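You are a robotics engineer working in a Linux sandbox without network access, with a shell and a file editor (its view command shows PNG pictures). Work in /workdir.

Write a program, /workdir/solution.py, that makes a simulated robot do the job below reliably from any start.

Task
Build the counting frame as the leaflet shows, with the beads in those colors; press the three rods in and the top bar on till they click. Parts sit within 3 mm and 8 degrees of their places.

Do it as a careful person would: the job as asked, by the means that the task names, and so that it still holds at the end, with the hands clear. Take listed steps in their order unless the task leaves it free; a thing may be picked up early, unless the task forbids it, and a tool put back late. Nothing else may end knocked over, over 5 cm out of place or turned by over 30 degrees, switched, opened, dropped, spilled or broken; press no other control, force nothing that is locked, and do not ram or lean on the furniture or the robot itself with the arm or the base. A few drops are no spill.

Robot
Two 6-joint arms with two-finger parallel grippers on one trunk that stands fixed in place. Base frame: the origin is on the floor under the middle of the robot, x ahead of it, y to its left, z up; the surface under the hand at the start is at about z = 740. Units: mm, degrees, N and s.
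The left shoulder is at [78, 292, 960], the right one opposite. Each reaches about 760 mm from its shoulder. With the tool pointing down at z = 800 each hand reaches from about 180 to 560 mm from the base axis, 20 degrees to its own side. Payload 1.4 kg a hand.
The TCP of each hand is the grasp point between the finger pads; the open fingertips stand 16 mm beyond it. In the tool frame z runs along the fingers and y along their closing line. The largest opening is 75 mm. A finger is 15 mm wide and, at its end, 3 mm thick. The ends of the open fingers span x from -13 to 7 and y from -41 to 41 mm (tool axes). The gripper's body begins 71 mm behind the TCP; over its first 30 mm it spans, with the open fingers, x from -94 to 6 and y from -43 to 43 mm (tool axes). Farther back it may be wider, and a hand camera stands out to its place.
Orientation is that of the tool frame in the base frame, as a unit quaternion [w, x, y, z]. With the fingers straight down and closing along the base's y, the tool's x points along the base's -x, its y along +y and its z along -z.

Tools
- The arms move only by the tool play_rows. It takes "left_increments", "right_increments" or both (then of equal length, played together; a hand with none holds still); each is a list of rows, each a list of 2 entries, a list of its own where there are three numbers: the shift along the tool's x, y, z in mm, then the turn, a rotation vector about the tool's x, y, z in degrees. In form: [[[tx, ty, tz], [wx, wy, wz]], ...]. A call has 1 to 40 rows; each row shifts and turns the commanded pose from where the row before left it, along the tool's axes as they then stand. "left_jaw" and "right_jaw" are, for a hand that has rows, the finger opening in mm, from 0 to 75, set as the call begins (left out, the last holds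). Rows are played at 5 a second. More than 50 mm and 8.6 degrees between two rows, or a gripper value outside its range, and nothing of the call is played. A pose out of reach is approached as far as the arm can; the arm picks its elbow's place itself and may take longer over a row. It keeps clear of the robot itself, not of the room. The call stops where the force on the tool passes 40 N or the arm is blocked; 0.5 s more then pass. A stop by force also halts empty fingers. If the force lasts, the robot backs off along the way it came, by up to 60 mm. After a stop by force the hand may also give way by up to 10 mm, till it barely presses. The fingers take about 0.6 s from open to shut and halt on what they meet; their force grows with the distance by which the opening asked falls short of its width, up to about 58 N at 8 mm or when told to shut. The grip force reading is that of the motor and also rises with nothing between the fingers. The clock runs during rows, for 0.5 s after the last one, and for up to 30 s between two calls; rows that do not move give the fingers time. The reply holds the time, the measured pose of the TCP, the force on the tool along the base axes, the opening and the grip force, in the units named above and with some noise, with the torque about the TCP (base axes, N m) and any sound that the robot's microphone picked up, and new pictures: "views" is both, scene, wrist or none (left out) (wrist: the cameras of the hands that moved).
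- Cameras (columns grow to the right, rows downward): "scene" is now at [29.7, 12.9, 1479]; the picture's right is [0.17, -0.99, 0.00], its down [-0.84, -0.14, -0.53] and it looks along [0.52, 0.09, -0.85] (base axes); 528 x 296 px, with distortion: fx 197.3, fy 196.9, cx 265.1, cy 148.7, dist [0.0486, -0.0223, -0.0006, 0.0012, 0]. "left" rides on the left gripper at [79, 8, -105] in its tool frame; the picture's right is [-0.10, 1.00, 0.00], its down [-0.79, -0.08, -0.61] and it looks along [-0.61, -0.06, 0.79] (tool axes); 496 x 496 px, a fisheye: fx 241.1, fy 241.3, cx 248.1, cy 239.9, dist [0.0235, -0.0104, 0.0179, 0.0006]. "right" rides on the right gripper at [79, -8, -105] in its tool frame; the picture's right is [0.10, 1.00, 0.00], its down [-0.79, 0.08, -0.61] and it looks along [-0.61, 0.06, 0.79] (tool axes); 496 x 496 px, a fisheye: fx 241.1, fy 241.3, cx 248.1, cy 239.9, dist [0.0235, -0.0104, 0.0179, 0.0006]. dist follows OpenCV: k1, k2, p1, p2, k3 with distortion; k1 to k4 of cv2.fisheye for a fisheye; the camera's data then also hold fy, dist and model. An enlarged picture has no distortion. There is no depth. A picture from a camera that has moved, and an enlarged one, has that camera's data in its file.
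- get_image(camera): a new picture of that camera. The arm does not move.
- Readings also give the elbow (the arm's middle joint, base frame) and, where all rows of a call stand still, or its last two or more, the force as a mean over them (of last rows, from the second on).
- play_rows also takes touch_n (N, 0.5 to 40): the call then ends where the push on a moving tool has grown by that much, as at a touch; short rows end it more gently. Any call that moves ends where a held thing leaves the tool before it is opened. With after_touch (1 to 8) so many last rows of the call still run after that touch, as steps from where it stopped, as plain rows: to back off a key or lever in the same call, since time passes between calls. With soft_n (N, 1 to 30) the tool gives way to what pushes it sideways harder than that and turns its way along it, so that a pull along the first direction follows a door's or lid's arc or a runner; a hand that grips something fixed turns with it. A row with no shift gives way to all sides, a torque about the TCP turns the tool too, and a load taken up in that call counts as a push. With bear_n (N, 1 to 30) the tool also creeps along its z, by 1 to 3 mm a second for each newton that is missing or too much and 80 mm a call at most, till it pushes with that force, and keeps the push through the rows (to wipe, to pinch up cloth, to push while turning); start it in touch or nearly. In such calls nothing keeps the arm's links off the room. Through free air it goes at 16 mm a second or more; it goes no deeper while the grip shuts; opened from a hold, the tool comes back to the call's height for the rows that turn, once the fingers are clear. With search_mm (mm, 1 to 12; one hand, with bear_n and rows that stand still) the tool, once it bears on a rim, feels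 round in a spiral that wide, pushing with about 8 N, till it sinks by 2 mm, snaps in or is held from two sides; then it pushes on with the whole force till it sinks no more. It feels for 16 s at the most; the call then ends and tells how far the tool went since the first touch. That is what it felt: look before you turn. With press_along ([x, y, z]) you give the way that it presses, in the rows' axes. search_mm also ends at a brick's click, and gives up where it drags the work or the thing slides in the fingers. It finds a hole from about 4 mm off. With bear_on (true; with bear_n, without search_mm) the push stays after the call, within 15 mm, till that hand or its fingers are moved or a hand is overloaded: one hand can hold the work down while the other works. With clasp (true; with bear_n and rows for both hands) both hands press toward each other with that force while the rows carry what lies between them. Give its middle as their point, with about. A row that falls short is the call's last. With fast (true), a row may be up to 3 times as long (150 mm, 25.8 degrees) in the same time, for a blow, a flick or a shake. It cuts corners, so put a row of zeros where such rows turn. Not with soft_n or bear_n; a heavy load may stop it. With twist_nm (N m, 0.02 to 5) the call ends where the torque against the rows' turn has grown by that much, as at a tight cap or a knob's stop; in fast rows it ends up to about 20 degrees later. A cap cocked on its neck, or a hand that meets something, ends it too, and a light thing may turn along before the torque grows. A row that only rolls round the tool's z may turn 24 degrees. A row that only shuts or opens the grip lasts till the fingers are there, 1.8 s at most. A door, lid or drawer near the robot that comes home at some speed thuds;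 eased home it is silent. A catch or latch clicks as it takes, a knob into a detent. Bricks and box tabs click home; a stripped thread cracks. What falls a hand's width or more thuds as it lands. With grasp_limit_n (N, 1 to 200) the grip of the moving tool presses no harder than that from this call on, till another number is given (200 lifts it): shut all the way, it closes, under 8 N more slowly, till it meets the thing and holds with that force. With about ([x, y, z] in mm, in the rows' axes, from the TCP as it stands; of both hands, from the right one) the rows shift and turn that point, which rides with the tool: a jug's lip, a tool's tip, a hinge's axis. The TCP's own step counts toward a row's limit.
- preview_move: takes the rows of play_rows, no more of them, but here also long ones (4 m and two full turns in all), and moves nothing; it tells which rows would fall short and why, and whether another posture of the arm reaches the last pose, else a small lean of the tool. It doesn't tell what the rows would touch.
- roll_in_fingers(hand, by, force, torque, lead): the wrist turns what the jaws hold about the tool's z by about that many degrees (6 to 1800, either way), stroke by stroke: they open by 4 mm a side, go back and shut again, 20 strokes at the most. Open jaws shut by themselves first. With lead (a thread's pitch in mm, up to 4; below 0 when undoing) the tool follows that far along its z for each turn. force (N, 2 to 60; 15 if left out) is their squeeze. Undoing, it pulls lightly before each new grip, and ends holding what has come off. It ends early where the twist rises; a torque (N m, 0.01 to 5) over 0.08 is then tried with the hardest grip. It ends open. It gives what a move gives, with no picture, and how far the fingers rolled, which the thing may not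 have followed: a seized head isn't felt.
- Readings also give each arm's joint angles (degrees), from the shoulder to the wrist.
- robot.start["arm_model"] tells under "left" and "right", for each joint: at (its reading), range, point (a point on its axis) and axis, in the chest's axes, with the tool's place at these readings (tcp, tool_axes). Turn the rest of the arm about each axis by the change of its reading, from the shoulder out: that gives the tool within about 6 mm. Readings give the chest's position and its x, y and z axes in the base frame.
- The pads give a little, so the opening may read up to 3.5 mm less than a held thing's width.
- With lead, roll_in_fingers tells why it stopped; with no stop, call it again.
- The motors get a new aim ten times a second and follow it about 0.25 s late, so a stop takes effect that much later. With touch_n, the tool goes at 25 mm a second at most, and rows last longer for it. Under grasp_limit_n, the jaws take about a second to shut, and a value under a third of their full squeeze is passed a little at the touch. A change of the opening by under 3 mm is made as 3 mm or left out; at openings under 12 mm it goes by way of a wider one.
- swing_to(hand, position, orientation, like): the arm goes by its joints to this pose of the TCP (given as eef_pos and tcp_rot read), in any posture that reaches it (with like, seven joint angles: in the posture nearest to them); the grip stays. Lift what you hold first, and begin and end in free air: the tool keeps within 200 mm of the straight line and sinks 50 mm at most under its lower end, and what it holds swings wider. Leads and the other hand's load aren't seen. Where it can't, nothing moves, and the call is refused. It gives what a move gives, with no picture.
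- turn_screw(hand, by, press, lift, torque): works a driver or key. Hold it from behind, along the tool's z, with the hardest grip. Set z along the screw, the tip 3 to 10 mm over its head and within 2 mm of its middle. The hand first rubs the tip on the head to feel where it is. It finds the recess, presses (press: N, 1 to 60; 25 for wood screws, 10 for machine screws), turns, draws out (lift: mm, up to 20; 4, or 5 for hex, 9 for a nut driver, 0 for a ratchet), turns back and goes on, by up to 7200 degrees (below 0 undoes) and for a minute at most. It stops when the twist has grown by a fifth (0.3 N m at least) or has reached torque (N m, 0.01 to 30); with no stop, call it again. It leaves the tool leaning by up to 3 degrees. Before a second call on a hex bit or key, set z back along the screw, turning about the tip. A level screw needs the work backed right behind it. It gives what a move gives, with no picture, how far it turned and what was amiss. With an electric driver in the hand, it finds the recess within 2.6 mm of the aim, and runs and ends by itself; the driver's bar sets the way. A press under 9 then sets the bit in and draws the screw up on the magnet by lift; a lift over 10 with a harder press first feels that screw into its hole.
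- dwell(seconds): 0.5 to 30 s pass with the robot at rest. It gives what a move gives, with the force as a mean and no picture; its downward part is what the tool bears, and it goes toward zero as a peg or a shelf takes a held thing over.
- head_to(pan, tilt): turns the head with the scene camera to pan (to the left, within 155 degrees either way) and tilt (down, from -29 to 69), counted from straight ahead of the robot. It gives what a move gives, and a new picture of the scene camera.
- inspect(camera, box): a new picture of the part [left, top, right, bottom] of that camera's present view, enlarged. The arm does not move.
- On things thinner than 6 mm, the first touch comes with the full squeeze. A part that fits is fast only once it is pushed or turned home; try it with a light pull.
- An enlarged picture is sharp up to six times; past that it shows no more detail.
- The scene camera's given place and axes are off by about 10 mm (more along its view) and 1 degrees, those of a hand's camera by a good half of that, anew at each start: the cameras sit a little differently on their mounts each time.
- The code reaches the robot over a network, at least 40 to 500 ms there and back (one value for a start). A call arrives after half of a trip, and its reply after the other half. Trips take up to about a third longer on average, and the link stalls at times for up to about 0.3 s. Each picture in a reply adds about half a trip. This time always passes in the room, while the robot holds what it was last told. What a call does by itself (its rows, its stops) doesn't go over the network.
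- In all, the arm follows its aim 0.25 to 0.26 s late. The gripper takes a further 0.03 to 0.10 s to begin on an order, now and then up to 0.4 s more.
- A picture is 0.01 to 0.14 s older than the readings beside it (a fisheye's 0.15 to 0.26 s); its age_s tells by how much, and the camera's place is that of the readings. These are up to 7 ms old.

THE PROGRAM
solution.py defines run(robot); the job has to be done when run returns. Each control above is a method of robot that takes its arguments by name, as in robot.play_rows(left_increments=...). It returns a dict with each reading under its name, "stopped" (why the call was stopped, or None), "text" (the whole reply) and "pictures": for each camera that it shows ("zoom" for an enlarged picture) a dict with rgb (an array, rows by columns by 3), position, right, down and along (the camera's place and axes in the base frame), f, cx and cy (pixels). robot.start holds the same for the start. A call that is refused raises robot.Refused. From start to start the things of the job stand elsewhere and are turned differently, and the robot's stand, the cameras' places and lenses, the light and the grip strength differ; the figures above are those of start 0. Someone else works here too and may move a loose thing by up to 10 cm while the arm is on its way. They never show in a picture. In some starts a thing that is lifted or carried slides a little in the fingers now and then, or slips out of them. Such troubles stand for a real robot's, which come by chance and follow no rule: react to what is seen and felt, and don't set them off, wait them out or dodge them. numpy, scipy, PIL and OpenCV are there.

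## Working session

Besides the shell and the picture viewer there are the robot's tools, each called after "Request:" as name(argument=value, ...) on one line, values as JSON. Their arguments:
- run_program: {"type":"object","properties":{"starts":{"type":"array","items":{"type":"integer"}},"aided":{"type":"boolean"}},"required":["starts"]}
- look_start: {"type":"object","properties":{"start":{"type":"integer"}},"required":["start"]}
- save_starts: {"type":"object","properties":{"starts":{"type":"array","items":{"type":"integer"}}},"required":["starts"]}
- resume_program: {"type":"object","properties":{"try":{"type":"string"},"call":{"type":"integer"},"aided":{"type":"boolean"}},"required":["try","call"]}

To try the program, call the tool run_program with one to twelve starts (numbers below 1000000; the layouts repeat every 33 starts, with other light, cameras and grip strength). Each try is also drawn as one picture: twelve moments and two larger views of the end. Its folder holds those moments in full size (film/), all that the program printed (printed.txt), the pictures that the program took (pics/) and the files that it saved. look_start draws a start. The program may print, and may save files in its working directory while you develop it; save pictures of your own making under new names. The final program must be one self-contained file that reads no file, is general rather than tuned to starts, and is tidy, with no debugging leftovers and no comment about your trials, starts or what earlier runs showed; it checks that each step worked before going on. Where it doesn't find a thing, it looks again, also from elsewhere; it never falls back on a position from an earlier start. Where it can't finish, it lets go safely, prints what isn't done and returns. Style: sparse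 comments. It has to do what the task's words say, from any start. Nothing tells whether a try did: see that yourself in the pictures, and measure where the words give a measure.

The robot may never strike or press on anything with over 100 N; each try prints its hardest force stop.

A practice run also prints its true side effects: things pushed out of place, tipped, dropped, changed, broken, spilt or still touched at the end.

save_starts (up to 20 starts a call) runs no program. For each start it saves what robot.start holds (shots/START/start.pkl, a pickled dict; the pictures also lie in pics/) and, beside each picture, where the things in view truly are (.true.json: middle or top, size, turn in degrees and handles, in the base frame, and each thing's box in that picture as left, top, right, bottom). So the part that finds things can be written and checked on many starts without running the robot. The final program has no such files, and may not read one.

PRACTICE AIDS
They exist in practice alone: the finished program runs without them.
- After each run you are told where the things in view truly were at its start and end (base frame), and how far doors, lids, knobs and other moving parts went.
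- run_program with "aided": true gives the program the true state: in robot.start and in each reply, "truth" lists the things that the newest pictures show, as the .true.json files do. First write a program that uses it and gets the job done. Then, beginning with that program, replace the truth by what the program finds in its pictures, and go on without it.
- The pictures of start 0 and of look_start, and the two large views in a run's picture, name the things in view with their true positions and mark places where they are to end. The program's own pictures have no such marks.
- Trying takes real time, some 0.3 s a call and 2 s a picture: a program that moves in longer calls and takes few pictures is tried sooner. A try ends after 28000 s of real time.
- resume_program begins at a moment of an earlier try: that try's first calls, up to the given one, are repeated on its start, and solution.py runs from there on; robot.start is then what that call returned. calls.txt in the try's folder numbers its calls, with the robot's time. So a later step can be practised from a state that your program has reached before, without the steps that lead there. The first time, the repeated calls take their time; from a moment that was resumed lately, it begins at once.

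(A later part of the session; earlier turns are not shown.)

```bash
cd /workdir && cat src/e_arm.py src/f_world.py
```

```text
# ---------------------------------------------------------------- arms

DOWN = np.diag([-1.0, 1.0, -1.0])
UPPER, FORE, KINK = 264.0, np.hypot(245, 60), np.degrees(np.arctan2(60, 245))
LIMITS = np.array([[-148, 173], [-88, 118], [2, 155], [-88, 88], [2, 178], [-118, 118]], float)
FRICTION = np.array([[0.2, 0.2, 0.2, 0.28, 0.28, 0.25], [0, 0.056, 0.07, 0.2, 0.1, 0]])
STIFFNESS = np.radians([80, 80, 80, 10, 10, 10])
WOBBLE = np.array([0.7, 0.7, 0.7, 0.18, 0.18, 0.18])


class Trouble(Exception):
    """A step did not go as it should."""


def chain(hand, q):
    """The tool's pose, and the shoulder, elbow and two wrist points."""
    s = SIDE[hand]
    R = spin(2, -s * q[0])
    points = [np.array([60, 300 * s, 960]) + R[:, 0] * 20]
    for angle, link in ((q[1], (0, 0, UPPER)), (q[2] - 90, (245, 0, 60)), (q[3] - 90, (0, 0, -74))):
        R = R @ spin(1, angle)
        points.append(points[-1] + R @ link)
    R = R @ spin(0, s * (q[4] - 90)) @ spin(2, s * q[5])
    return frame(points[-1] + R @ (-44, 0, -166.3), R @ DOWN), points


def solve(hand, T):
    """Joint angles for a pose, and the reach to spare (below zero where there is none)."""
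    s = SIDE[hand]
    w = T[:3, 3] - 166.3 * T[:3, 2] - 44 * T[:3, 0] - (60, 300 * s, 960)
    yaw = np.degrees(np.arctan2(w[1], w[0]))
    M = spin(2, -yaw) @ T[:3, :3] @ DOWN
    pitch = np.arctan2(M[0, 2], M[2, 2])
    r, z = np.hypot(w[0], w[1]) - 20 + 74 * np.sin(pitch), w[2] + 74 * np.cos(pitch)
    span = np.hypot(r, z)
    d = np.clip(span, 30, UPPER + FORE - 1e-6)
    lift = np.degrees(np.arctan2(r, z) - np.arccos((UPPER**2 + d * d - FORE**2) / (2 * UPPER * d)))
    bend = 180 + KINK - np.degrees(np.arccos((UPPER**2 + FORE**2 - d * d) / (2 * UPPER * FORE)))
    q = np.array([-s * yaw, lift, bend, np.degrees(pitch) - lift - bend + 180,
                  90 - s * np.degrees(np.arcsin(np.clip(M[1, 2], -1, 1))),
                  s * np.degrees(np.arctan2(M[1, 0], M[1, 1]))])
    room = min((q - LIMITS[:, 0]).min(), (LIMITS[:, 1] - q).min())
    return q, min(UPPER + FORE - span, 4 * (room - 3))


def weight_on(hand, q):
    """Rough torques of the arm's own weight on its joints (N m)."""
    T, p = chain(hand, q)
    masses = np.array([1.1, 0.95, 0.4, 0.9])[:, None] * 9.81e-3
    centres = np.array(p[1:] + [carry(T, (-44, 0, -130))])
    out = spin(2, -SIDE[hand] * q[0])
    arms = [((centres[i:] - p[i]) * masses[i:]).sum(0) @ out[:, 0] for i in range(3)]
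    return np.r_[0, arms, -SIDE[hand] * masses[3, 0] * ((centres[3] - p[3]) @ out[:, 1]), 0]


def bending(hand, q, force, about):
    """How far past q the joints must aim for a point of the tool to push with this force."""
    point = carry(chain(hand, q)[0], about)
    levers = [(carry(chain(hand, q + 0.01 * e)[0], about) - point) / np.radians(10) for e in np.eye(6)]
    return np.array(levers) @ force / STIFFNESS


def tool_turn(yaw, tilt):
    """Fingers down and closing level, leaning by tilt toward the heading yaw."""
    return spin(2, yaw) @ spin(1, -tilt) @ DOWN


def pose_read(reply, hand):
    w, x, y, z = reply[hand + "_tcp_rot"]
    return frame(reply[hand + "_eef_pos"], Rotation.from_quat([x, y, z, w]).as_matrix())


class Belief:
    """One Gaussian over the errors of arms and cameras and the places of things."""

    def __init__(self):
        self.x, self.P = np.zeros(0), np.zeros((0, 0))

    def add(self, spread):
        n, k = len(self.x), len(spread)
        self.x, self.P = np.r_[self.x, np.zeros(k)], np.pad(self.P, (0, k))
        index = np.arange(n, n + k)
        self.forget(index, spread)
        return index

    def forget(self, index, spread, keep=0.0):
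        self.x[index] *= keep
        self.P[index] *= keep
        self.P[:, index] *= keep
        self.P[index, index] += (1 - keep**2) * np.square(spread)

    def surprise(self, index, J, r):
        S = J @ self.P[np.ix_(index, index)] @ J.T + np.eye(len(r))
        return r @ np.linalg.solve(S, r)

    def update(self, index, J, r):
        """Takes in that J times the change of x[index] is r, with unit noise."""
        PJ = self.P[:, index] @ J.T
        K = PJ @ np.linalg.inv(J @ PJ[index] + np.eye(len(r)))
        self.x += K @ r
        self.P -= K @ PJ.T
        self.P = (self.P + self.P.T) / 2


class Head:
    name, held = "scene", None

    def __init__(self, start, belief):
        self.belief, self.index = belief, belief.add([7, 7, 14, 0.8, 0.8, 0.8])
        self.grey = grey_of(start["pictures"]["scene"]["rgb"])

    def camera(self, read, x):
        return read @ step(x)


class Arm:
    """One arm. Its poses are true ones: the readings put right by what the camera has shown."""

    def __init__(self, name, robot, belief):
        self.name, self.robot, self.belief = name, robot, belief
        self.index = belief.add([2] * 6 + [0.01, 0.15, 0.2, 0.5, 0.5, 0.01]
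                                + [4, 4, 8, 0.5, 0.5, 0.5] + list(WOBBLE))
        belief.x[self.index[6:12]] = (0, 0.08, 0.1, 0.4, 0.3, 0)
        data = robot.start["pictures"][name]
        self.grey = grey_of(data["rgb"])
        self.nominal = inv(pose_read(robot.start, name)) @ Picture(data, self.grey).read
        self.command = self.q = solve(name, pose_read(robot.start, name))[0]
        self.held = self.goal = self.strain = self.way_out = None
        self.clicks = 0
        self.lag, self.play_off, self.lessons = np.zeros(6), np.zeros((2, 6)), np.zeros((2, 6))
        self.take_in(robot.start)

    def take_in(self, reply):
        q = solve(self.name, pose_read(reply, self.name))[0]
        self.belief.forget(self.index[18:], WOBBLE, np.exp(-norm(q - self.q) / 25))
        self.q, self.reply = q, reply
        self.clicks += any(sound in str(reply.get("heard")) for sound in ("click", "snap"))
        self.gap = max(reply[self.name + "_gripper_width"], 0.0)

    def tool(self, q, x):
        sag = x[6:12] * weight_on(self.name, q)
        return chain(self.name, q + x[:6] + sag)[0] @ step(x[18:])

    def camera(self, read, x):
        q = solve(self.name, read @ inv(self.nominal))[0]
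        return self.tool(q, x) @ self.mount(x)

    def mount(self, x):
        return self.nominal @ step(x[12:18])

    @property
    def pose(self):
        return self.tool(self.q, self.belief.x[self.index])

    def joints(self, T):
        """The readings at which the tool truly is at T, and the reach to spare."""
        x = self.belief.x[self.index]
        q, spare = solve(self.name, T @ inv(step(x[18:])))
        q = q - x[:6] - x[6:12] * weight_on(self.name, q)
        return q, min(spare, 4 * min((q - LIMITS[:, 0]).min() - 2, (LIMITS[:, 1] - q).min() - 2),
                      spare + 4 * min(q[2] - KINK - 8, 0))

    def band(self, q):
        """How far the command leads each joint as it moves down and as it moves up."""
        return np.outer((-1, 1), FRICTION[0] + FRICTION[1] * np.abs(weight_on(self.name, q))) + self.play_off

    def rows_through(self, qs, bends=None):
        """Rows through these readings, each led by the lag that friction will cause."""
        if self.strain is None:
            low, high = self.band(self.q)
            self.goal, self.lag = self.q, np.clip(self.command - self.q, low - 0.4, high + 0.4)
        last, rows = chain(self.name, self.command)[0], []
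        for i, q in enumerate(qs):
            low, high = self.band(q)
            slack = np.exp(-np.abs(q - self.goal) / 2)
            self.lag = np.clip(self.lag + 4 * (q - self.goal), low + slack * np.minimum(self.lag - low, 0),
                               high + slack * np.maximum(self.lag - high, 0))
            self.goal, self.strain = q, None if bends is None else bends[i]
            self.command = q + self.lag + (0 if bends is None else bends[i])
            aim = chain(self.name, self.command)[0]
            size = step_of(inv(last) @ aim)
            n = int(max(norm(size[:3]) / 48, norm(size[3:]) / 8.3)) + 1
            for T in [between(last, aim, (k + 1) / n) for k in range(n)]:
                v = step_of(inv(last) @ T)
                rows.append([v[:3].tolist(), v[3:].tolist()])
                last = T
        return rows

    def learn_lag(self, moved):
        lag, band = self.command - self.q, self.band(self.q)
        if (np.maximum(lag - band[1], band[0] - lag) < 1.0).all() or self.lessons.sum() < 12:
            hit = np.outer((-1, 1), moved) > 0.4
            self.lessons += hit
            self.play_off += hit * np.clip(lag - band, -0.7, 0.7) / np.minimum(self.lessons + 1, 6)

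    def press(self, stages, about=(0, 0, 0), **options):
        """Goes through stages of pose, force at a point of the tool, and rows to get there."""
        q = self.q if self.strain is None else self.goal
        bend, qs, bends = np.zeros(6) if self.strain is None else self.strain, [], []
        for T, force, rows in stages:
            q1 = self.joints(T)[0]
            bend1 = bending(self.name, q1, np.array(force, float), about)
            qs += list(np.linspace(q, q1, rows + 1)[1:])
            bends += list(np.linspace(bend, bend1, rows + 1)[1:])
            q, bend = q1, bend1
        self.play(self.rows_through(qs, bends), **options)

    def play(self, rows, jaw=None, **options):
        if jaw is not None:
            options[self.name + "_jaw"] = float(np.clip(jaw, 0, 75))
        for i in range(0, len(rows), 40):
            self.take_in(self.robot.play_rows(**{self.name + "_increments": rows[i:i + 40]}, **options))
            short = [why for key, why in self.reply.items() if "out of reach" in key]
            if self.reply["stopped"] or short:
                self.command, self.strain = self.q + self.band(self.q).mean(0), None
                self.lessons *= 0
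                raise Trouble(f"the {self.name} arm stopped: {self.reply['stopped'] or short[0]}")

    def wait(self, rows=2, **options):
        self.play([[[0, 0, 0], [0, 0, 0]]] * rows, **options)

    def line(self, T, pace=12.0, **options):
        """Goes straight to T by so many mm a row."""
        start = self.pose
        size = step_of(inv(start) @ T)
        n = int(max(norm(size[:3]) / pace, norm(size[3:]) / 4)) + 1
        shares = list(np.arange(1, n) / n) + [1 - 0.25 / n, 1]
        qs = [self.joints(between(start, T, s))[0] for s in shares]
        before = self.q
        self.play(self.rows_through(qs), **options)
        if pace <= 12:
            self.learn_lag(self.q - before)

    def grips(self, thing):
        return -4.5 < self.gap - WIDTH[thing.shape] < 2.5

    def miss(self, T, about=(0, 0, 0)):
        return carry(T, about) - carry(self.pose, about)


# ---------------------------------------------------------------- what is where

BEADS = {"red": 4, "blue": 4, "green": 4, "yellow": 3}
BOXES = {"foot": ("tan", 200, 90, PLATE), "rack": ("brown", 124, 44, 20),
         "beam": ("white", 190, 28, 12), "bar": ("orange", 190, 32, 15), "rod": ("tan", 140, 12, 6)}
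FRESH = (40, 40, 0.4, 0.3, 0.3, 10)
FIXED = (0.01,) * 6
SET_DOWN = (4, 4, 0.4, 0.3, 0.3, 3)
LEAFLET_SLOPE = 0.45
SCENE = block((190, 800), (-580, 460), (TABLE,))


def half_height(kind):
    return HALF_HEIGHT["bead" if kind in BEADS else kind]


def lying(kind, x, y, yaw=0.0):
    if kind == "rod":
        return frame((x, y, TABLE + 6), spin(2, yaw) @ spin(1, 90))
    return flat(x, y, TABLE + half_height(kind), yaw)


def seat_for(kind, column=1, level=0):
    z = {"rod": ROD_FOOT + ROD / 2, "beam": SHOULDER + 6, "yellow": SHOULDER + 20,
         "bar": NECK + 8.5}.get(kind, PLATE + 8 + 16 * level)
    return frame(((column - 1) * PITCH, 0, z))


def slot(i):
    return frame(((i - 1) * RACK_PITCH, 0, RACK_FLOOR + ROD / 2))


class Thing:
    """A part with its pose in the base frame or in that of the hand or part that holds it."""

    def __init__(self, kind, belief):
        self.kind, self.belief, self.index = kind, belief, belief.add(np.ones(6))
        self.shape = "bead" if kind in BEADS else kind
        self.base = self.holder = self.last = None
        self.model, self.parts = MODELS.get(kind), []

    def put(self, T, spread=FIXED, holder=None):
        holders = [h for h in (self.holder, holder) if isinstance(h, Thing)]
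        self.base, self.holder = T, holder
        self.belief.forget(self.index, spread)
        for h in holders:
            h.parts = [t for t in h.parts if t is not self] + [self] * (h is holder)
            h.model = joined([(h.kind, np.eye(4))] + [(t.kind, t.base) for t in h.parts])

    def lay(self, T, spread):
        """Puts it on the table; the spread is given as for a thing whose z points up."""
        self.put(T, np.take(spread, (2, 1, 0, 5, 4, 3)) if self.kind == "rod" else spread)

    def lose(self):
        self.last = self.pose[:3, 3]
        self.put(None)

    def loosen(self, spread):
        self.belief.P[self.index, self.index] += np.square(spread)

    @property
    def own(self):
        return self.base @ step(self.belief.x[self.index])

    @property
    def pose(self):
        return self.holder.pose @ self.own if self.holder else self.own


class World:
    def __init__(self, robot):
        self.robot, self.belief = robot, Belief()
        self.head = Head(robot.start, self.belief)
        self.arms = [Arm(name, robot, self.belief) for name in HANDS]
        kinds = list(BOXES) + ["rod"] * 2 + [c for c, n in BEADS.items() for _ in range(n)]
        self.things = [Thing(kind, self.belief) for kind in kinds]
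        self.foot, self.rack = self.things[:2]
        self.fingers = Thing("fingers", self.belief)
        for i, rod in enumerate(t for t in self.things if t.kind == "rod"):
            rod.put(slot(i), holder=self.rack)
        self.clutter, self.ground = np.zeros((0, 4)), np.zeros((0, 2))

    def placed(self, kind=None):
        """What is known to be on the table itself."""
        return [t for t in self.things
                if t.base is not None and not t.holder and kind in (None, t.kind)]

    def lost(self, kind=None):
        return [t for t in self.things if t.base is None and kind in (None, t.kind)]

    def balls(self, *without):
        return np.vstack([t.model.balls_at(t.pose) for t in self.placed() if t not in without]
                         + [self.clutter])

    # ------------------------------------------------------------ looking

    def photo(self, eye, box=None):
        if box is None:
            data = self.robot.get_image(camera=eye.name)["pictures"][eye.name]
        else:
            data = self.robot.inspect(camera=eye.name, box=[int(v) for v in box])["pictures"]["zoom"]
        return self.placed_picture(eye, Picture(data, eye.grey))

    def placed_picture(self, eye, pic):
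        pic.pose = eye.camera(pic.read, self.belief.x[eye.index])
        return pic

    def relation(self, eye, pic, thing):
        """A thing's pose in the camera's frame, and how that changes with the unknowns."""
        index, n = np.r_[eye.index, thing.index], len(eye.index)

        def seen(x):
            camera = eye.mount(x[:n]) if thing.holder is eye else eye.camera(pic.read, x[:n])
            return inv(camera) @ thing.base @ step(x[n:])

        x = self.belief.x[index]
        T = seen(x)
        J = [step_of(inv(T) @ seen(x + 0.01 * e)) / 0.01 for e in np.eye(len(x))]
        return T, np.transpose(J), index

    def screens(self, eye, pic, thing, T):
        """The solids that may hide a thing that lies at T in the camera's frame."""
        camera = self.placed_picture(eye, pic).pose
        groups = [(t.model.solids, inv(t.pose) @ camera, 0.8)
                  for t in self.placed() + [eye.held] if t and t is not thing]
        if eye is not self.head and thing is not self.fingers:
            groups.append((hand_solids(eye.name, round(eye.gap))[:7], eye.mount(self.belief.x[eye.index]), 0.8))
        aim, near = carry(T, thing.model.centre), []
        wide = np.arcsin(min(1.0, (thing.model.radius + 10) / norm(aim)))
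        for solids, to_solid, margin in groups:
            for solid in solids:
                c = carry(inv(to_solid), solid.centre)
                apart = np.arccos(np.clip(unit(c) @ unit(aim), -1, 1))
                if (apart < wide + np.arcsin(min(1.0, solid.radius / norm(c)))
                        and norm(c) - solid.radius < norm(aim) + thing.model.radius):
                    near.append((solid, to_solid, margin))
        return near

    def sight(self, eye, pics, thing, least=0.5, gate=40.0):
        """Fits a thing where it is believed to be and, if it is there, learns from that."""
        T, J, index = self.relation(eye, pics[0], thing)
        S = J @ self.belief.P[np.ix_(index, index)] @ J.T
        doubt = np.sqrt(np.diag(S))
        lever = 0 if thing.kind in BEADS else np.radians(norm(doubt[3:])) * thing.model.radius / 2
        reach = np.clip(2.5 * np.hypot(doubt[:3].max(), lever), 4, 14)
        cover = 4 * S + np.diag([0.5, 0.5, 0.5, 0.1, 0.1, 0.1])
        fit = Fit(pics, thing.model, T, cover, self.screens(eye, pics[0], thing, T), reach)
        if fit.share < least or fit.count < 12:
            return None
        W, r = fit.finding([0.2 + norm(T[:3, 3]) / 1000] * 3 + [1.0 if thing.kind in BEADS else 0.2] * 3)
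        if self.belief.surprise(index, W @ J, r) > gate:
            return None
        self.belief.update(index, W @ J, r)
        return fit

    def sight_fingers(self, arm, pics):
        self.fingers.model = finger_model(arm.gap)
        self.fingers.put(np.eye(4), (0.3, 0.3, 0.3, 0.1, 0.1, 0.1), arm)
        return self.sight(arm, pics, self.fingers, 0.4)

    def hidden(self, eye, pic, thing):
        T = self.relation(eye, pic, thing)[0]
        free, shown = (len(visible_edges(pic, thing.model, T, screens)[0])
                       for screens in ((), self.screens(eye, pic, thing, T)))
        return shown <= 0.6 * free

    def shows_seated(self, arm, pics, kind, seat):
        """Whether a part of this kind is at this seat of the frame; None if that can't be seen."""
        camera = self.placed_picture(arm, pics[0]).pose
        T = inv(camera) @ self.foot.pose @ seat
        others = joined([("foot", np.eye(4))] + [(t.kind, t.base) for t in self.foot.parts
                                                 if not np.allclose(t.base, seat)])
        screens = [(solid, inv(self.foot.pose) @ camera, 0.3) for solid in others.solids]
        screens += [(solid, arm.mount(self.belief.x[arm.index]), 0.8)
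                    for solid in hand_solids(arm.name, round(arm.gap))[:7]]
        if kind not in BEADS:
            fit = Fit(pics, MODELS[kind], T, np.diag(np.square([0.7, 0.7, 5, 1, 2, 0.5])), screens, 7)
            off = step_of(inv(T) @ fit.pose)
            note(f"seat {fit.share:.2f}/{fit.count}", off[[2, 4]]) #dbg
            return fit.share > 0.5 and abs(off[2]) + 1.4 * abs(off[4]) < 3.5 if fit.count or fit.share else None
        toward = unit(inv(T)[:3, 3] * (1, 1, 0))
        P = carry(T, [17 * spin(2, a) @ toward + z * UP for a in (-10, 0, 10) for z in (-2, 0, 2)])
        for solid, to_solid, margin in screens:
            P = P[~solid.hides(to_solid[:3, 3], carry(to_solid, P), margin)] if len(P) else P
        uv = pics[-1].pixels(P)
        uv = uv[pics[-1].shows(uv)]
        if len(uv) >= 5: note(f"seat {likeness(pics[-1].sample(uv[None]), kind).mean():.2f}") #dbg
        return likeness(pics[-1].sample(uv[None]), kind).mean() > 0.45 if len(uv) >= 5 else None

    def in_view(self, pic, within=330):
        """The things that a picture shows, nearest first."""
        centres = [(carry(inv(pic.pose) @ t.pose, t.model.centre), t) for t in self.placed()]
        return [t for c, t in sorted(centres, key=lambda pair: norm(pair[0]))
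                if 0 < c[2] and norm(c) < within and pic.shows(pic.pixels(c), 30)]

    def get_bearings(self, arm, pic):
        """Puts a rough idea of the camera's place right by the pattern of the beads."""
        view, pairs = TopView([self.placed_picture(arm, pic)]), []
        beads = [t for t in self.in_view(pic, 480) if t.kind in BEADS]
        spots = {c: view.discs(c) for c in BEADS}
        index = np.concatenate([arm.index] + [t.index for t in beads])
        for k, bead in enumerate(beads):
            T, J, _ = self.relation(arm, pic, bead)
            across = aligning(UP, unit(T[:3, 3]))[:, :2].T
            H = np.zeros((2, len(index)))
            H[:, :24], H[:, 24 + 6 * k:30 + 6 * k] = np.split(across @ T[:3, :3] @ J[:3] / 3, [24], 1)
            for spot in spots[bead.kind]:
                ray = unit(carry(inv(pic.pose), spot[:3, 3]))
                pairs.append((k, H, across @ ray * norm(T[:3, 3]) / 3))
        if not pairs:
            return 0
        owner, H, r = (np.array(x) for x in zip(*pairs))
        P, best = self.belief.P[np.ix_(index, index)], (0, [])
        for first in range(len(pairs)):
            x, C, taken, score, i = np.zeros(len(index)), P, [], 0.0, first
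            while True:
                S = H @ C @ H.transpose(0, 2, 1) + np.eye(2)
                miss = r - H @ x
                far = np.sum(miss * np.linalg.solve(S, miss[..., None])[..., 0], 1)
                far[np.isin(owner, owner[taken])] = np.inf
                i = far.argmin() if taken else i
                if far[i] > 12:
                    break
                K = C @ H[i].T @ np.linalg.inv(S[i])
                x, C = x + K @ miss[i], C - K @ H[i] @ C
                taken, score = taken + [i], score + 12 - far[i]
            best = max(best, (score, taken))
        if len(best[1]) >= 3:
            self.belief.update(index, np.vstack(H[best[1]]), np.concatenate(r[best[1]]))
        return len(best[1])

    # ------------------------------------------------------------ finding

    def try_at(self, eye, pics, thing, T):
        guess = inv(self.placed_picture(eye, pics[0]).pose) @ T
        cover = np.diag(np.square([8, 8, 8, 2, 2, 4]))
        return Fit(pics, thing.model, guess, cover, self.screens(eye, pics[0], thing, guess), 9)

    def places_for(self, kind, view):
        if kind in BEADS:
            return view.discs(kind)
        colour, length, width, top = BOXES[kind]
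        return [lying(kind, x, y, yaw + half) for x, y, yaw in view.oblongs(colour, length, width, TABLE + top)
                for half in ((0,) if kind in ("beam", "bar") else (0, 180))]

    def is_taken(self, T):
        return any(solid.distance(carry(inv(t.pose), T[:3, 3])) < (8 if t.kind in BEADS else 2)
                   for t in self.placed() for solid in t.model.solids)

    def find(self, eye, pics):
        """Looks anywhere on the table for the things that have no known place."""
        view = TopView([self.placed_picture(eye, pic) for pic in pics])
        for kind in list(BOXES) + list(BEADS):
            if not self.lost(kind):
                continue
            self.placed_picture(eye, pics[0])
            first = self.lost(kind)[0]
            fits = [(self.try_at(eye, pics, first, T), T) for T in self.places_for(kind, view)]
            far = [0 if first.last is None else max(0, norm(T[:2, 3] - first.last[:2]) - 120) for _, T in fits]
            for i in np.argsort([d / 800 - fit.share * fit.count**0.3 for d, (fit, _) in zip(far, fits)]):
                fit, T = fits[i]
                if fit.share > (0.62 if kind in BEADS else 0.72) and fit.count >= 12 and not self.is_taken(T):
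                    for thing in self.lost(kind)[:1]:
                        thing.lay(T, FRESH)
                        if not self.sight(eye, pics, thing, 0.45):
                            thing.put(None)

    def scene_pictures(self):
        whole = self.photo(self.head)
        uv = whole.project(SCENE)
        low, high = np.maximum(uv.min(0), 0), np.minimum(uv.max(0), whole.size)
        size = (high - low) / (3, 2)
        corners = [low + size * (i, j) for i in range(3) for j in range(2)]
        return whole, [self.photo(self.head, np.r_[np.maximum(c - 3, 0), np.minimum(c + size + 3, whole.size)])
                       for c in corners]

    def map_clutter(self, whole):
        """Fills with balls all that the scene camera can't tell from standing on the table."""
        rgb = self.placed_picture(self.head, whole).rgb
        grid = block(np.arange(150, 900, 8), np.arange(-620, 621, 8), (TABLE,)).reshape(94, -1, 3)

        def at(image, z):
            uv = whole.project(grid + UP * z).astype(np.float32)
            return cv2.remap(image.astype(np.float32), uv, None, cv2.INTER_NEAREST)

        rgb = rgb / np.median(at(rgb, 0)[25:60, 45:110], (0, 1))
        s, v = cv2.cvtColor(rgb, cv2.COLOR_RGB2HSV)[..., 1], rgb[..., 0]
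        odd = ((s > 0.36) | (v < 0.4) | (v > 1.2)).astype(np.uint8)
        for thing in self.placed():
            for solid in thing.model.solids:
                outline = cv2.convexHull(whole.project(carry(thing.pose, solid.points)).round().astype(np.int32))
                cv2.fillConvexPoly(odd, outline, 0)
                cv2.polylines(odd, [outline], True, 0, 4)
        bare = at((s < 0.33) & (v > 0.7) & (v < 1.2), 0) > 0
        odd = cv2.morphologyEx(odd, cv2.MORPH_CLOSE, np.ones((5, 5), np.uint8))
        odd = cv2.morphologyEx(odd, cv2.MORPH_OPEN, np.ones((2, 2), np.uint8))
        layers = np.arange(4, 330, 12)
        filled = np.logical_and.accumulate([at(odd, z) > 0 for z in layers]) & (np.cumsum(bare, 0) >= 4)
        leaflet = cv2.dilate(filled[17].astype(np.uint8), np.ones((15, 5), np.uint8))
        balls = []
        for z, here, above in zip(layers, filled, filled[1:]):
            inside = cv2.erode(here.astype(np.uint8), np.ones((3, 3), np.uint8)) > 0
            skin = here & ~(inside & above | (z > 40) & (np.cumsum(here, 0) > 6))
            balls.append(grid[skin] + UP * z + np.outer(leaflet[skin], (LEAFLET_SLOPE * z, 0, 0)))
        P = np.vstack(balls)
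        self.clutter = np.c_[P, np.full(len(P), 6.0)]
        if len(self.placed()) > 10 and not len(self.ground):
            hull = ConvexHull(np.vstack([t.model.balls_at(t.pose)[:, :2] for t in self.placed()])).equations
            self.ground = grid[(grid[..., :2] @ hull[:, :2].T + hull[:, 2]).max(-1) < 0][:, :2]
```

```bash
cd /workdir && cat src/g_plan.py
```

```text
# ---------------------------------------------------------------- keeping clear

SLAB_FRONT, SLAB_HEIGHTS = 172.0, (775.0, 875.0)


class Body:
    """A hand and its load, each solid with the room that it is to keep."""

    def __init__(self, arm, gap, load=None, grip=None):
        solids, margins = list(hand_solids(arm.name, round(gap))), [1.5, 2.5, 4] * 2 + [6] * 5
        floors = [0, 2, 4] * 2 + [5] * 5
        if load is not None:
            solids += [Solid(carry(grip, s.points)) for s in load.model.solids]
        extra = [5] * (len(solids) - len(margins))
        self.normals = np.vstack([s.normals for s in solids])
        self.offsets = np.concatenate([s.offsets - m for s, m in zip(solids, margins + extra)])
        self.starts = np.cumsum([0] + [len(s.offsets) for s in solids[:-1]])
        self.points = np.vstack([s.points for s in solids])
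        self.floors = np.concatenate([np.full(len(s.points), f) for s, f in zip(solids, floors + extra)])

    def room(self, T, balls, tips=0.0):
        """The least room to spare with the tool at T; the fingertips are given so much more."""
        corners = carry(T, self.points)
        room = min(40.0, (corners[:, 2] - TABLE - np.where(self.floors, self.floors, -tips)).min())
        x, y, z = corners.T
        room = min(room, np.max([x - SLAB_FRONT, SLAB_HEIGHTS[0] - z, z - SLAB_HEIGHTS[1]], 0).min(),
                   norm([x - 60, np.abs(y) - 300, z - 960], axis=0).min() - 80)
        near = balls[((balls[:, :3] > corners.min(0) - 30) & (balls[:, :3] < corners.max(0) + 30)).all(1)]
        if len(near):
            out = (near[:, :3] - T[:3, 3]) @ (T[:3, :3] @ self.normals.T) + self.offsets
            room = min(room, (np.maximum.reduceat(out, self.starts, 1).min(1) - near[:, 3]).min())
        return room


def forearm_room(hand, q, balls):
    """The room left by the forearm, the wrist's link and the wrist's outer motor."""
    _, elbow, wrist, hub = chain(hand, q)[1]
    out = spin(2, -SIDE[hand] * q[0]) @ spin(1, q[1:4].sum() - 180)[:, 0]
    limbs = ((elbow, wrist, 58), (wrist, hub, 50), (hub, hub + 85 * out, 48))
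    near = balls[balls[:, 2] > min(b[2] for _, b, _ in limbs) - 100, :3]
    room = 40.0
    for a, b, r in limbs if len(near) else ():
        s = np.clip((near - a) @ (b - a) / norm(b - a) ** 2, 0, 1)
        room = min(room, norm(near - a - s[:, None] * (b - a), axis=1).min() - r - 6)
    return room


def within_reach(arm, T):
    for _ in range(25):
        q, spare = arm.joints(T)
        if spare > 2:
            return T
        T = shifted(T, (6 if q[2] < 100 else -6) * unit((60, 300 * SIDE[arm.name], T[2, 3]) - T[:3, 3]))
    return None


def sweep(hand, stops, pace):
    """Joint angles through these stops, so many mm apart at the tool."""
    path = []
    for a, b in zip(stops, stops[1:]):
        poses = [chain(hand, a + (b - a) * s)[0] for s in (0, 0.25, 0.5, 0.75, 1)]
        steps = np.array([step_of(inv(A) @ B) for A, B in zip(poses, poses[1:])])
        n = int(4 * max(norm(steps[:, :3], axis=1).max() / pace,
                        norm(steps[:, 3:], axis=1).max() / min(7.5, pace / 3))) + 1
        path += [a + (b - a) * (i + 1) / n for i in range(n)]
    return path


def route(arm, goal, body, balls):
    """Stops (joint angles) of a low, clear way to the goal, and the room along it."""
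    start, name = arm.pose, arm.name
    ends = np.array([start[:3, 3], goal[:3, 3]])
    rooms = np.array([body.room(T, balls) for T in (start, goal)])

    def ways():
        yield []
        for top in TABLE + np.array([70, 110, 150, 190, 230, 270, 330]):
            lifts = [raised(T, top - T[2, 3]) for T in (start, goal) if T[2, 3] < top]
            yield from ([T] for T in lifts)
            yield from [lifts] * (len(lifts) == 2)
            for back in (50, 120):
                yield [shifted(raised(T, max(0, top - T[2, 3])), -back * unit(T[:3, 2] * (1, 1, 0)))
                       for T in (start, goal)]
        rng = np.random.default_rng(0)
        for _ in range(60):
            yield [shifted(T, rng.uniform((-110, -90, 0), (40, 90, 200))) for T in (start, goal)]

    best = (-np.inf, None)
    for vias in ways():
        vias = [within_reach(arm, T) for T in vias]
        if any(T is None for T in vias):
            continue
        stops, least = [solve(name, T)[0] for T in [start] + vias + [goal]], np.inf
        for q in sweep(name, stops, 14):
            T = chain(name, q)[0]
            wanted = min(14, (rooms + 0.2 * norm(ends - T[:3, 3], axis=1)).min() - 1.5)
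            least = min(least, min(body.room(T, balls), forearm_room(name, q, balls)) - wanted)
            if least < best[0]:
                break
        if least > best[0]:
            best = (least, stops)
        if least >= 0:
            break
    return best[1], best[0]


# ---------------------------------------------------------------- ways to take and put

WIDTH = {"bead": 34.0, "beam": 28.0, "bar": 28.0, "rod": 12.0, "foot": 20.0}
OPEN = {"bead": 48.0, "beam": 42.0, "bar": 42.0, "rod": 30.0, "foot": 40.0}
TILTS = (0, 10, 20, 28, 35, 40, 44, 48, 51)
ROD_TOP = ROD_FOOT + ROD
ROD_END = np.array([0, 0, -ROD / 2])
LEAN = 15.0


def tool_at(point, yaw, tilt, pad):
    R = tool_turn(yaw, tilt)
    return frame(point - R @ pad, R)


def table_grasp(point, yaw, tilt):
    """The tool's pose with the fingertips just over the table, on both sides of a point."""
    s, c = np.sin(np.radians(tilt)), np.cos(np.radians(tilt))
    x, corner = 6 * s - 1, 7.8 if tilt > 0 else -4.1
    return tool_at(point, yaw, tilt, (x, 0, 16 - (point[2] - TABLE - 2.5 - (corner - x) * s) / c))


def cost_at(arm, body, balls, poses, tips=0.0):
    """What it costs an arm to be at these poses, in reach, posture and room."""
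    costs = []
    for T in poses:
        q, spare = arm.joints(T)
        if spare < 0:
            return np.inf
        costs.append(3 * np.exp(-spare / 8) + ((q[4] - 90) / 70) ** 2 + (q[5] / 130) ** 2
                     + max(0, q[2] - 140) / 10)
    room = forearm_room(arm.name, q, balls)
    for T in poses:
        room = min(room, body.room(T, balls, tips))
        if room < 0:
            return np.inf
    return max(costs) + 4 * np.exp(-room / 2.5)


class Hold:
    """A way to take a thing: the tool's pose in the thing's frame, and where it comes from."""

    def __init__(self, arm, thing, T, away, key, cost):
        self.arm, self.thing, self.away, self.key, self.cost = arm, thing, away, key, cost
        self.G = inv(thing.pose) @ T

    def tool(self, share=0.0):
        return shifted(self.thing.pose @ self.G, share * self.away)


def grasps(thing, finely):
    """Tool poses round a thing, each with its way in, what is alike for putting, and a cost."""
    T = thing.pose
    if thing.shape == "bead" and finely:
        for yaw, tilt, back in itertools.product(range(-90, 91, 3), range(30, 55, 2), (0, 14)):
            yield table_grasp(T[:3, 3], yaw, tilt), 28 * UP - back * spin(2, yaw)[:, 0], tilt, 1
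    elif thing.shape == "bead":
        for yaw, tilt in itertools.product(range(-135, 136, 10), (-15,) + TILTS):
            yield table_grasp(T[:3, 3], yaw, tilt), 42 * UP, tilt, ((tilt - 20) / 35) ** 2
    elif thing.kind != "rod":
        for side, tilt, off in itertools.product((0, 180), (-15,) + TILTS[:-1], (0, 21, -21, 61)):
            yaw = yaw_of(T) + side
            tool = table_grasp(T[:3, 3] - off * spin(2, yaw)[:, 0], yaw, tilt)
            yield tool, 45 * UP, (tilt, off), ((tilt - 10) / 40) ** 2 + abs(off) / 25
    elif lean_of(T) < 20:
        for yaw, tilt, z in itertools.product(range(-100, 101, 10), (35, 45, 55), (80, 92, 104)):
            tool = tool_at(carry(T, (0, 0, z - RACK_FLOOR - ROD / 2)), yaw, tilt, (-3, 0, 4))
            yield tool, 25 * UP - 60 * spin(2, yaw)[:, 0], (tilt, z), ((tilt - 45) / 20) ** 2 + (z - 80) / 20
    else:
        for side, tilt, off in itertools.product((0, 180), (-35, -28, -15) + TILTS, (-12, 5, 18)):
            yaw = np.degrees(np.arctan2(T[1, 2], T[0, 2])) + side
            yield table_grasp(carry(T, (0, 0, off)), yaw, tilt), 42 * UP, (side, tilt, off), abs(off - 5) / 30


def holds(arms, thing, balls, finely=False):
    found = []
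    for arm in arms:
        body = Body(arm, OPEN[thing.shape])
        for T, away, key, cost in grasps(thing, finely):
            path = [T, shifted(T, 0.4 * away), shifted(T, away)] + [raised(T, 35)] * bool(thing.holder)
            found.append(Hold(arm, thing, T, away, key, cost + cost_at(arm, body, balls, path[::-1], 12)))
    found = sorted((h for h in found if h.cost < np.inf), key=lambda h: h.cost)
    return found if found or finely or thing.shape != "bead" else holds(arms, thing, balls, True)


def entry(thing, seat):
    """How far over its seat a part first meets the frame."""
    top = {"rod": PLATE, "bead": ROD_TOP}.get(thing.shape, POST_TOP)
    return top + half_height(thing.kind) - seat[2, 3]


def leaning(T, lean):
    """A rod at T with its top leant by so many degrees, as a level vector, about its lower end."""
    end = carry(T, ROD_END)
    return frame(end, turn(np.cross(UP, lean))) @ shifted(T, -end)


def backed(T):
    return shifted(T, -45 * unit(T[:3, 2] * (1, 1, 0)))


def rod_leans(arm, T, balls):
    """Leans for a rod at T that are clear of the frame, best across the plane of the arm."""
    heading = -SIDE[arm.name] * arm.joints(frame(T[:3, 3], DOWN))[0][0]
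    for off, side in itertools.product((0, 15, -15, 30, -30), (90, -90)):
        lean = LEAN * spin(2, heading + side + off)[:, 0]
        rod = np.vstack([carry(leaning(T, lean * s), MODELS["rod"].balls[4:, :3]) for s in (0.6, 0.85, 1.1)])
        if (norm(rod[:, None] - balls[:, :3], axis=2) - balls[:, 3]).min() > 8:
            yield lean, abs(off) / 25


def best_put(arm, thing, G, seat, foot, balls):
    """The cost, the part's turn, and its height at release (for a rod, its lean) at a seat."""
    body, top, best = Body(arm, WIDTH[thing.shape] + 6), entry(thing, seat), (np.inf, -1, 0)
    leans = list(rod_leans(arm, raised(foot @ seat, top), balls)) if thing.kind == "rod" else []
    most = {"bead": top - 20, "beam": 20}.get(thing.shape, 0)
    for yaw in range(0, 360, 180 if thing.shape in ("beam", "bar") else 10):
        T = foot @ seat @ flat(0, 0, 0, yaw)
        poses = [raised(T, z) @ G for z in (top + 14, (top + most) / 2, most)]
        if thing.kind == "rod":
            poses.append(backed(T @ G))
        cost = cost_at(arm, body, balls, poses)
        if cost >= best[0]:
            continue
        for lean, extra in leans:
            leant = [leaning(raised(T, z), lean * s) @ G for z, s in ((top + 10, 1), (top, 1), (top, 0.5))]
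            best = min(best, (max(cost, cost_at(arm, body, balls, leant)) + extra, yaw, tuple(lean)))
        for z in [] if thing.kind == "rod" else list(np.arange(most, 1, -8)) + [0]:
            cost = max(cost, cost_at(arm, body, balls, [raised(T, z) @ G]))
            if cost >= best[0]:
                break
            best = min(best, (cost + (max(0, z - 40) / 25 if thing.shape == "bead" else z / 10), yaw, z))
    return best


def best_lay(arm, thing, G, spot, balls):
    """The cost of laying a part at this spot of the table, and its pose there."""
    body, best = Body(arm, OPEN[thing.shape]), (np.inf, spot)
    for yaw in range(0, 360, 15 if thing.shape == "bead" else 180):
        T = spot @ flat(0, 0, 0, yaw)
        cost = cost_at(arm, body, balls, [raised(T, z) @ G for z in (40, 15, 2)], 12)
        best = (cost, T) if cost < best[0] else best
    return best


def plan(arms, things, seat, foot, balls_without, puts):
    """The best hold by which one of these things can be brought straight to a seat."""
    best = (np.inf, None)
    for thing in things:
        balls = balls_without(thing)
        for hold in holds(arms, thing, balls):
            if hold.cost >= best[0]:
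                break
            key = (hold.arm.name, hold.key)
            if key not in puts:
                puts[key] = best_put(hold.arm, thing, hold.G, seat, foot, balls)[0]
            if hold.cost + puts[key] < best[0]:
                best = (hold.cost + puts[key], hold)
    return best
```

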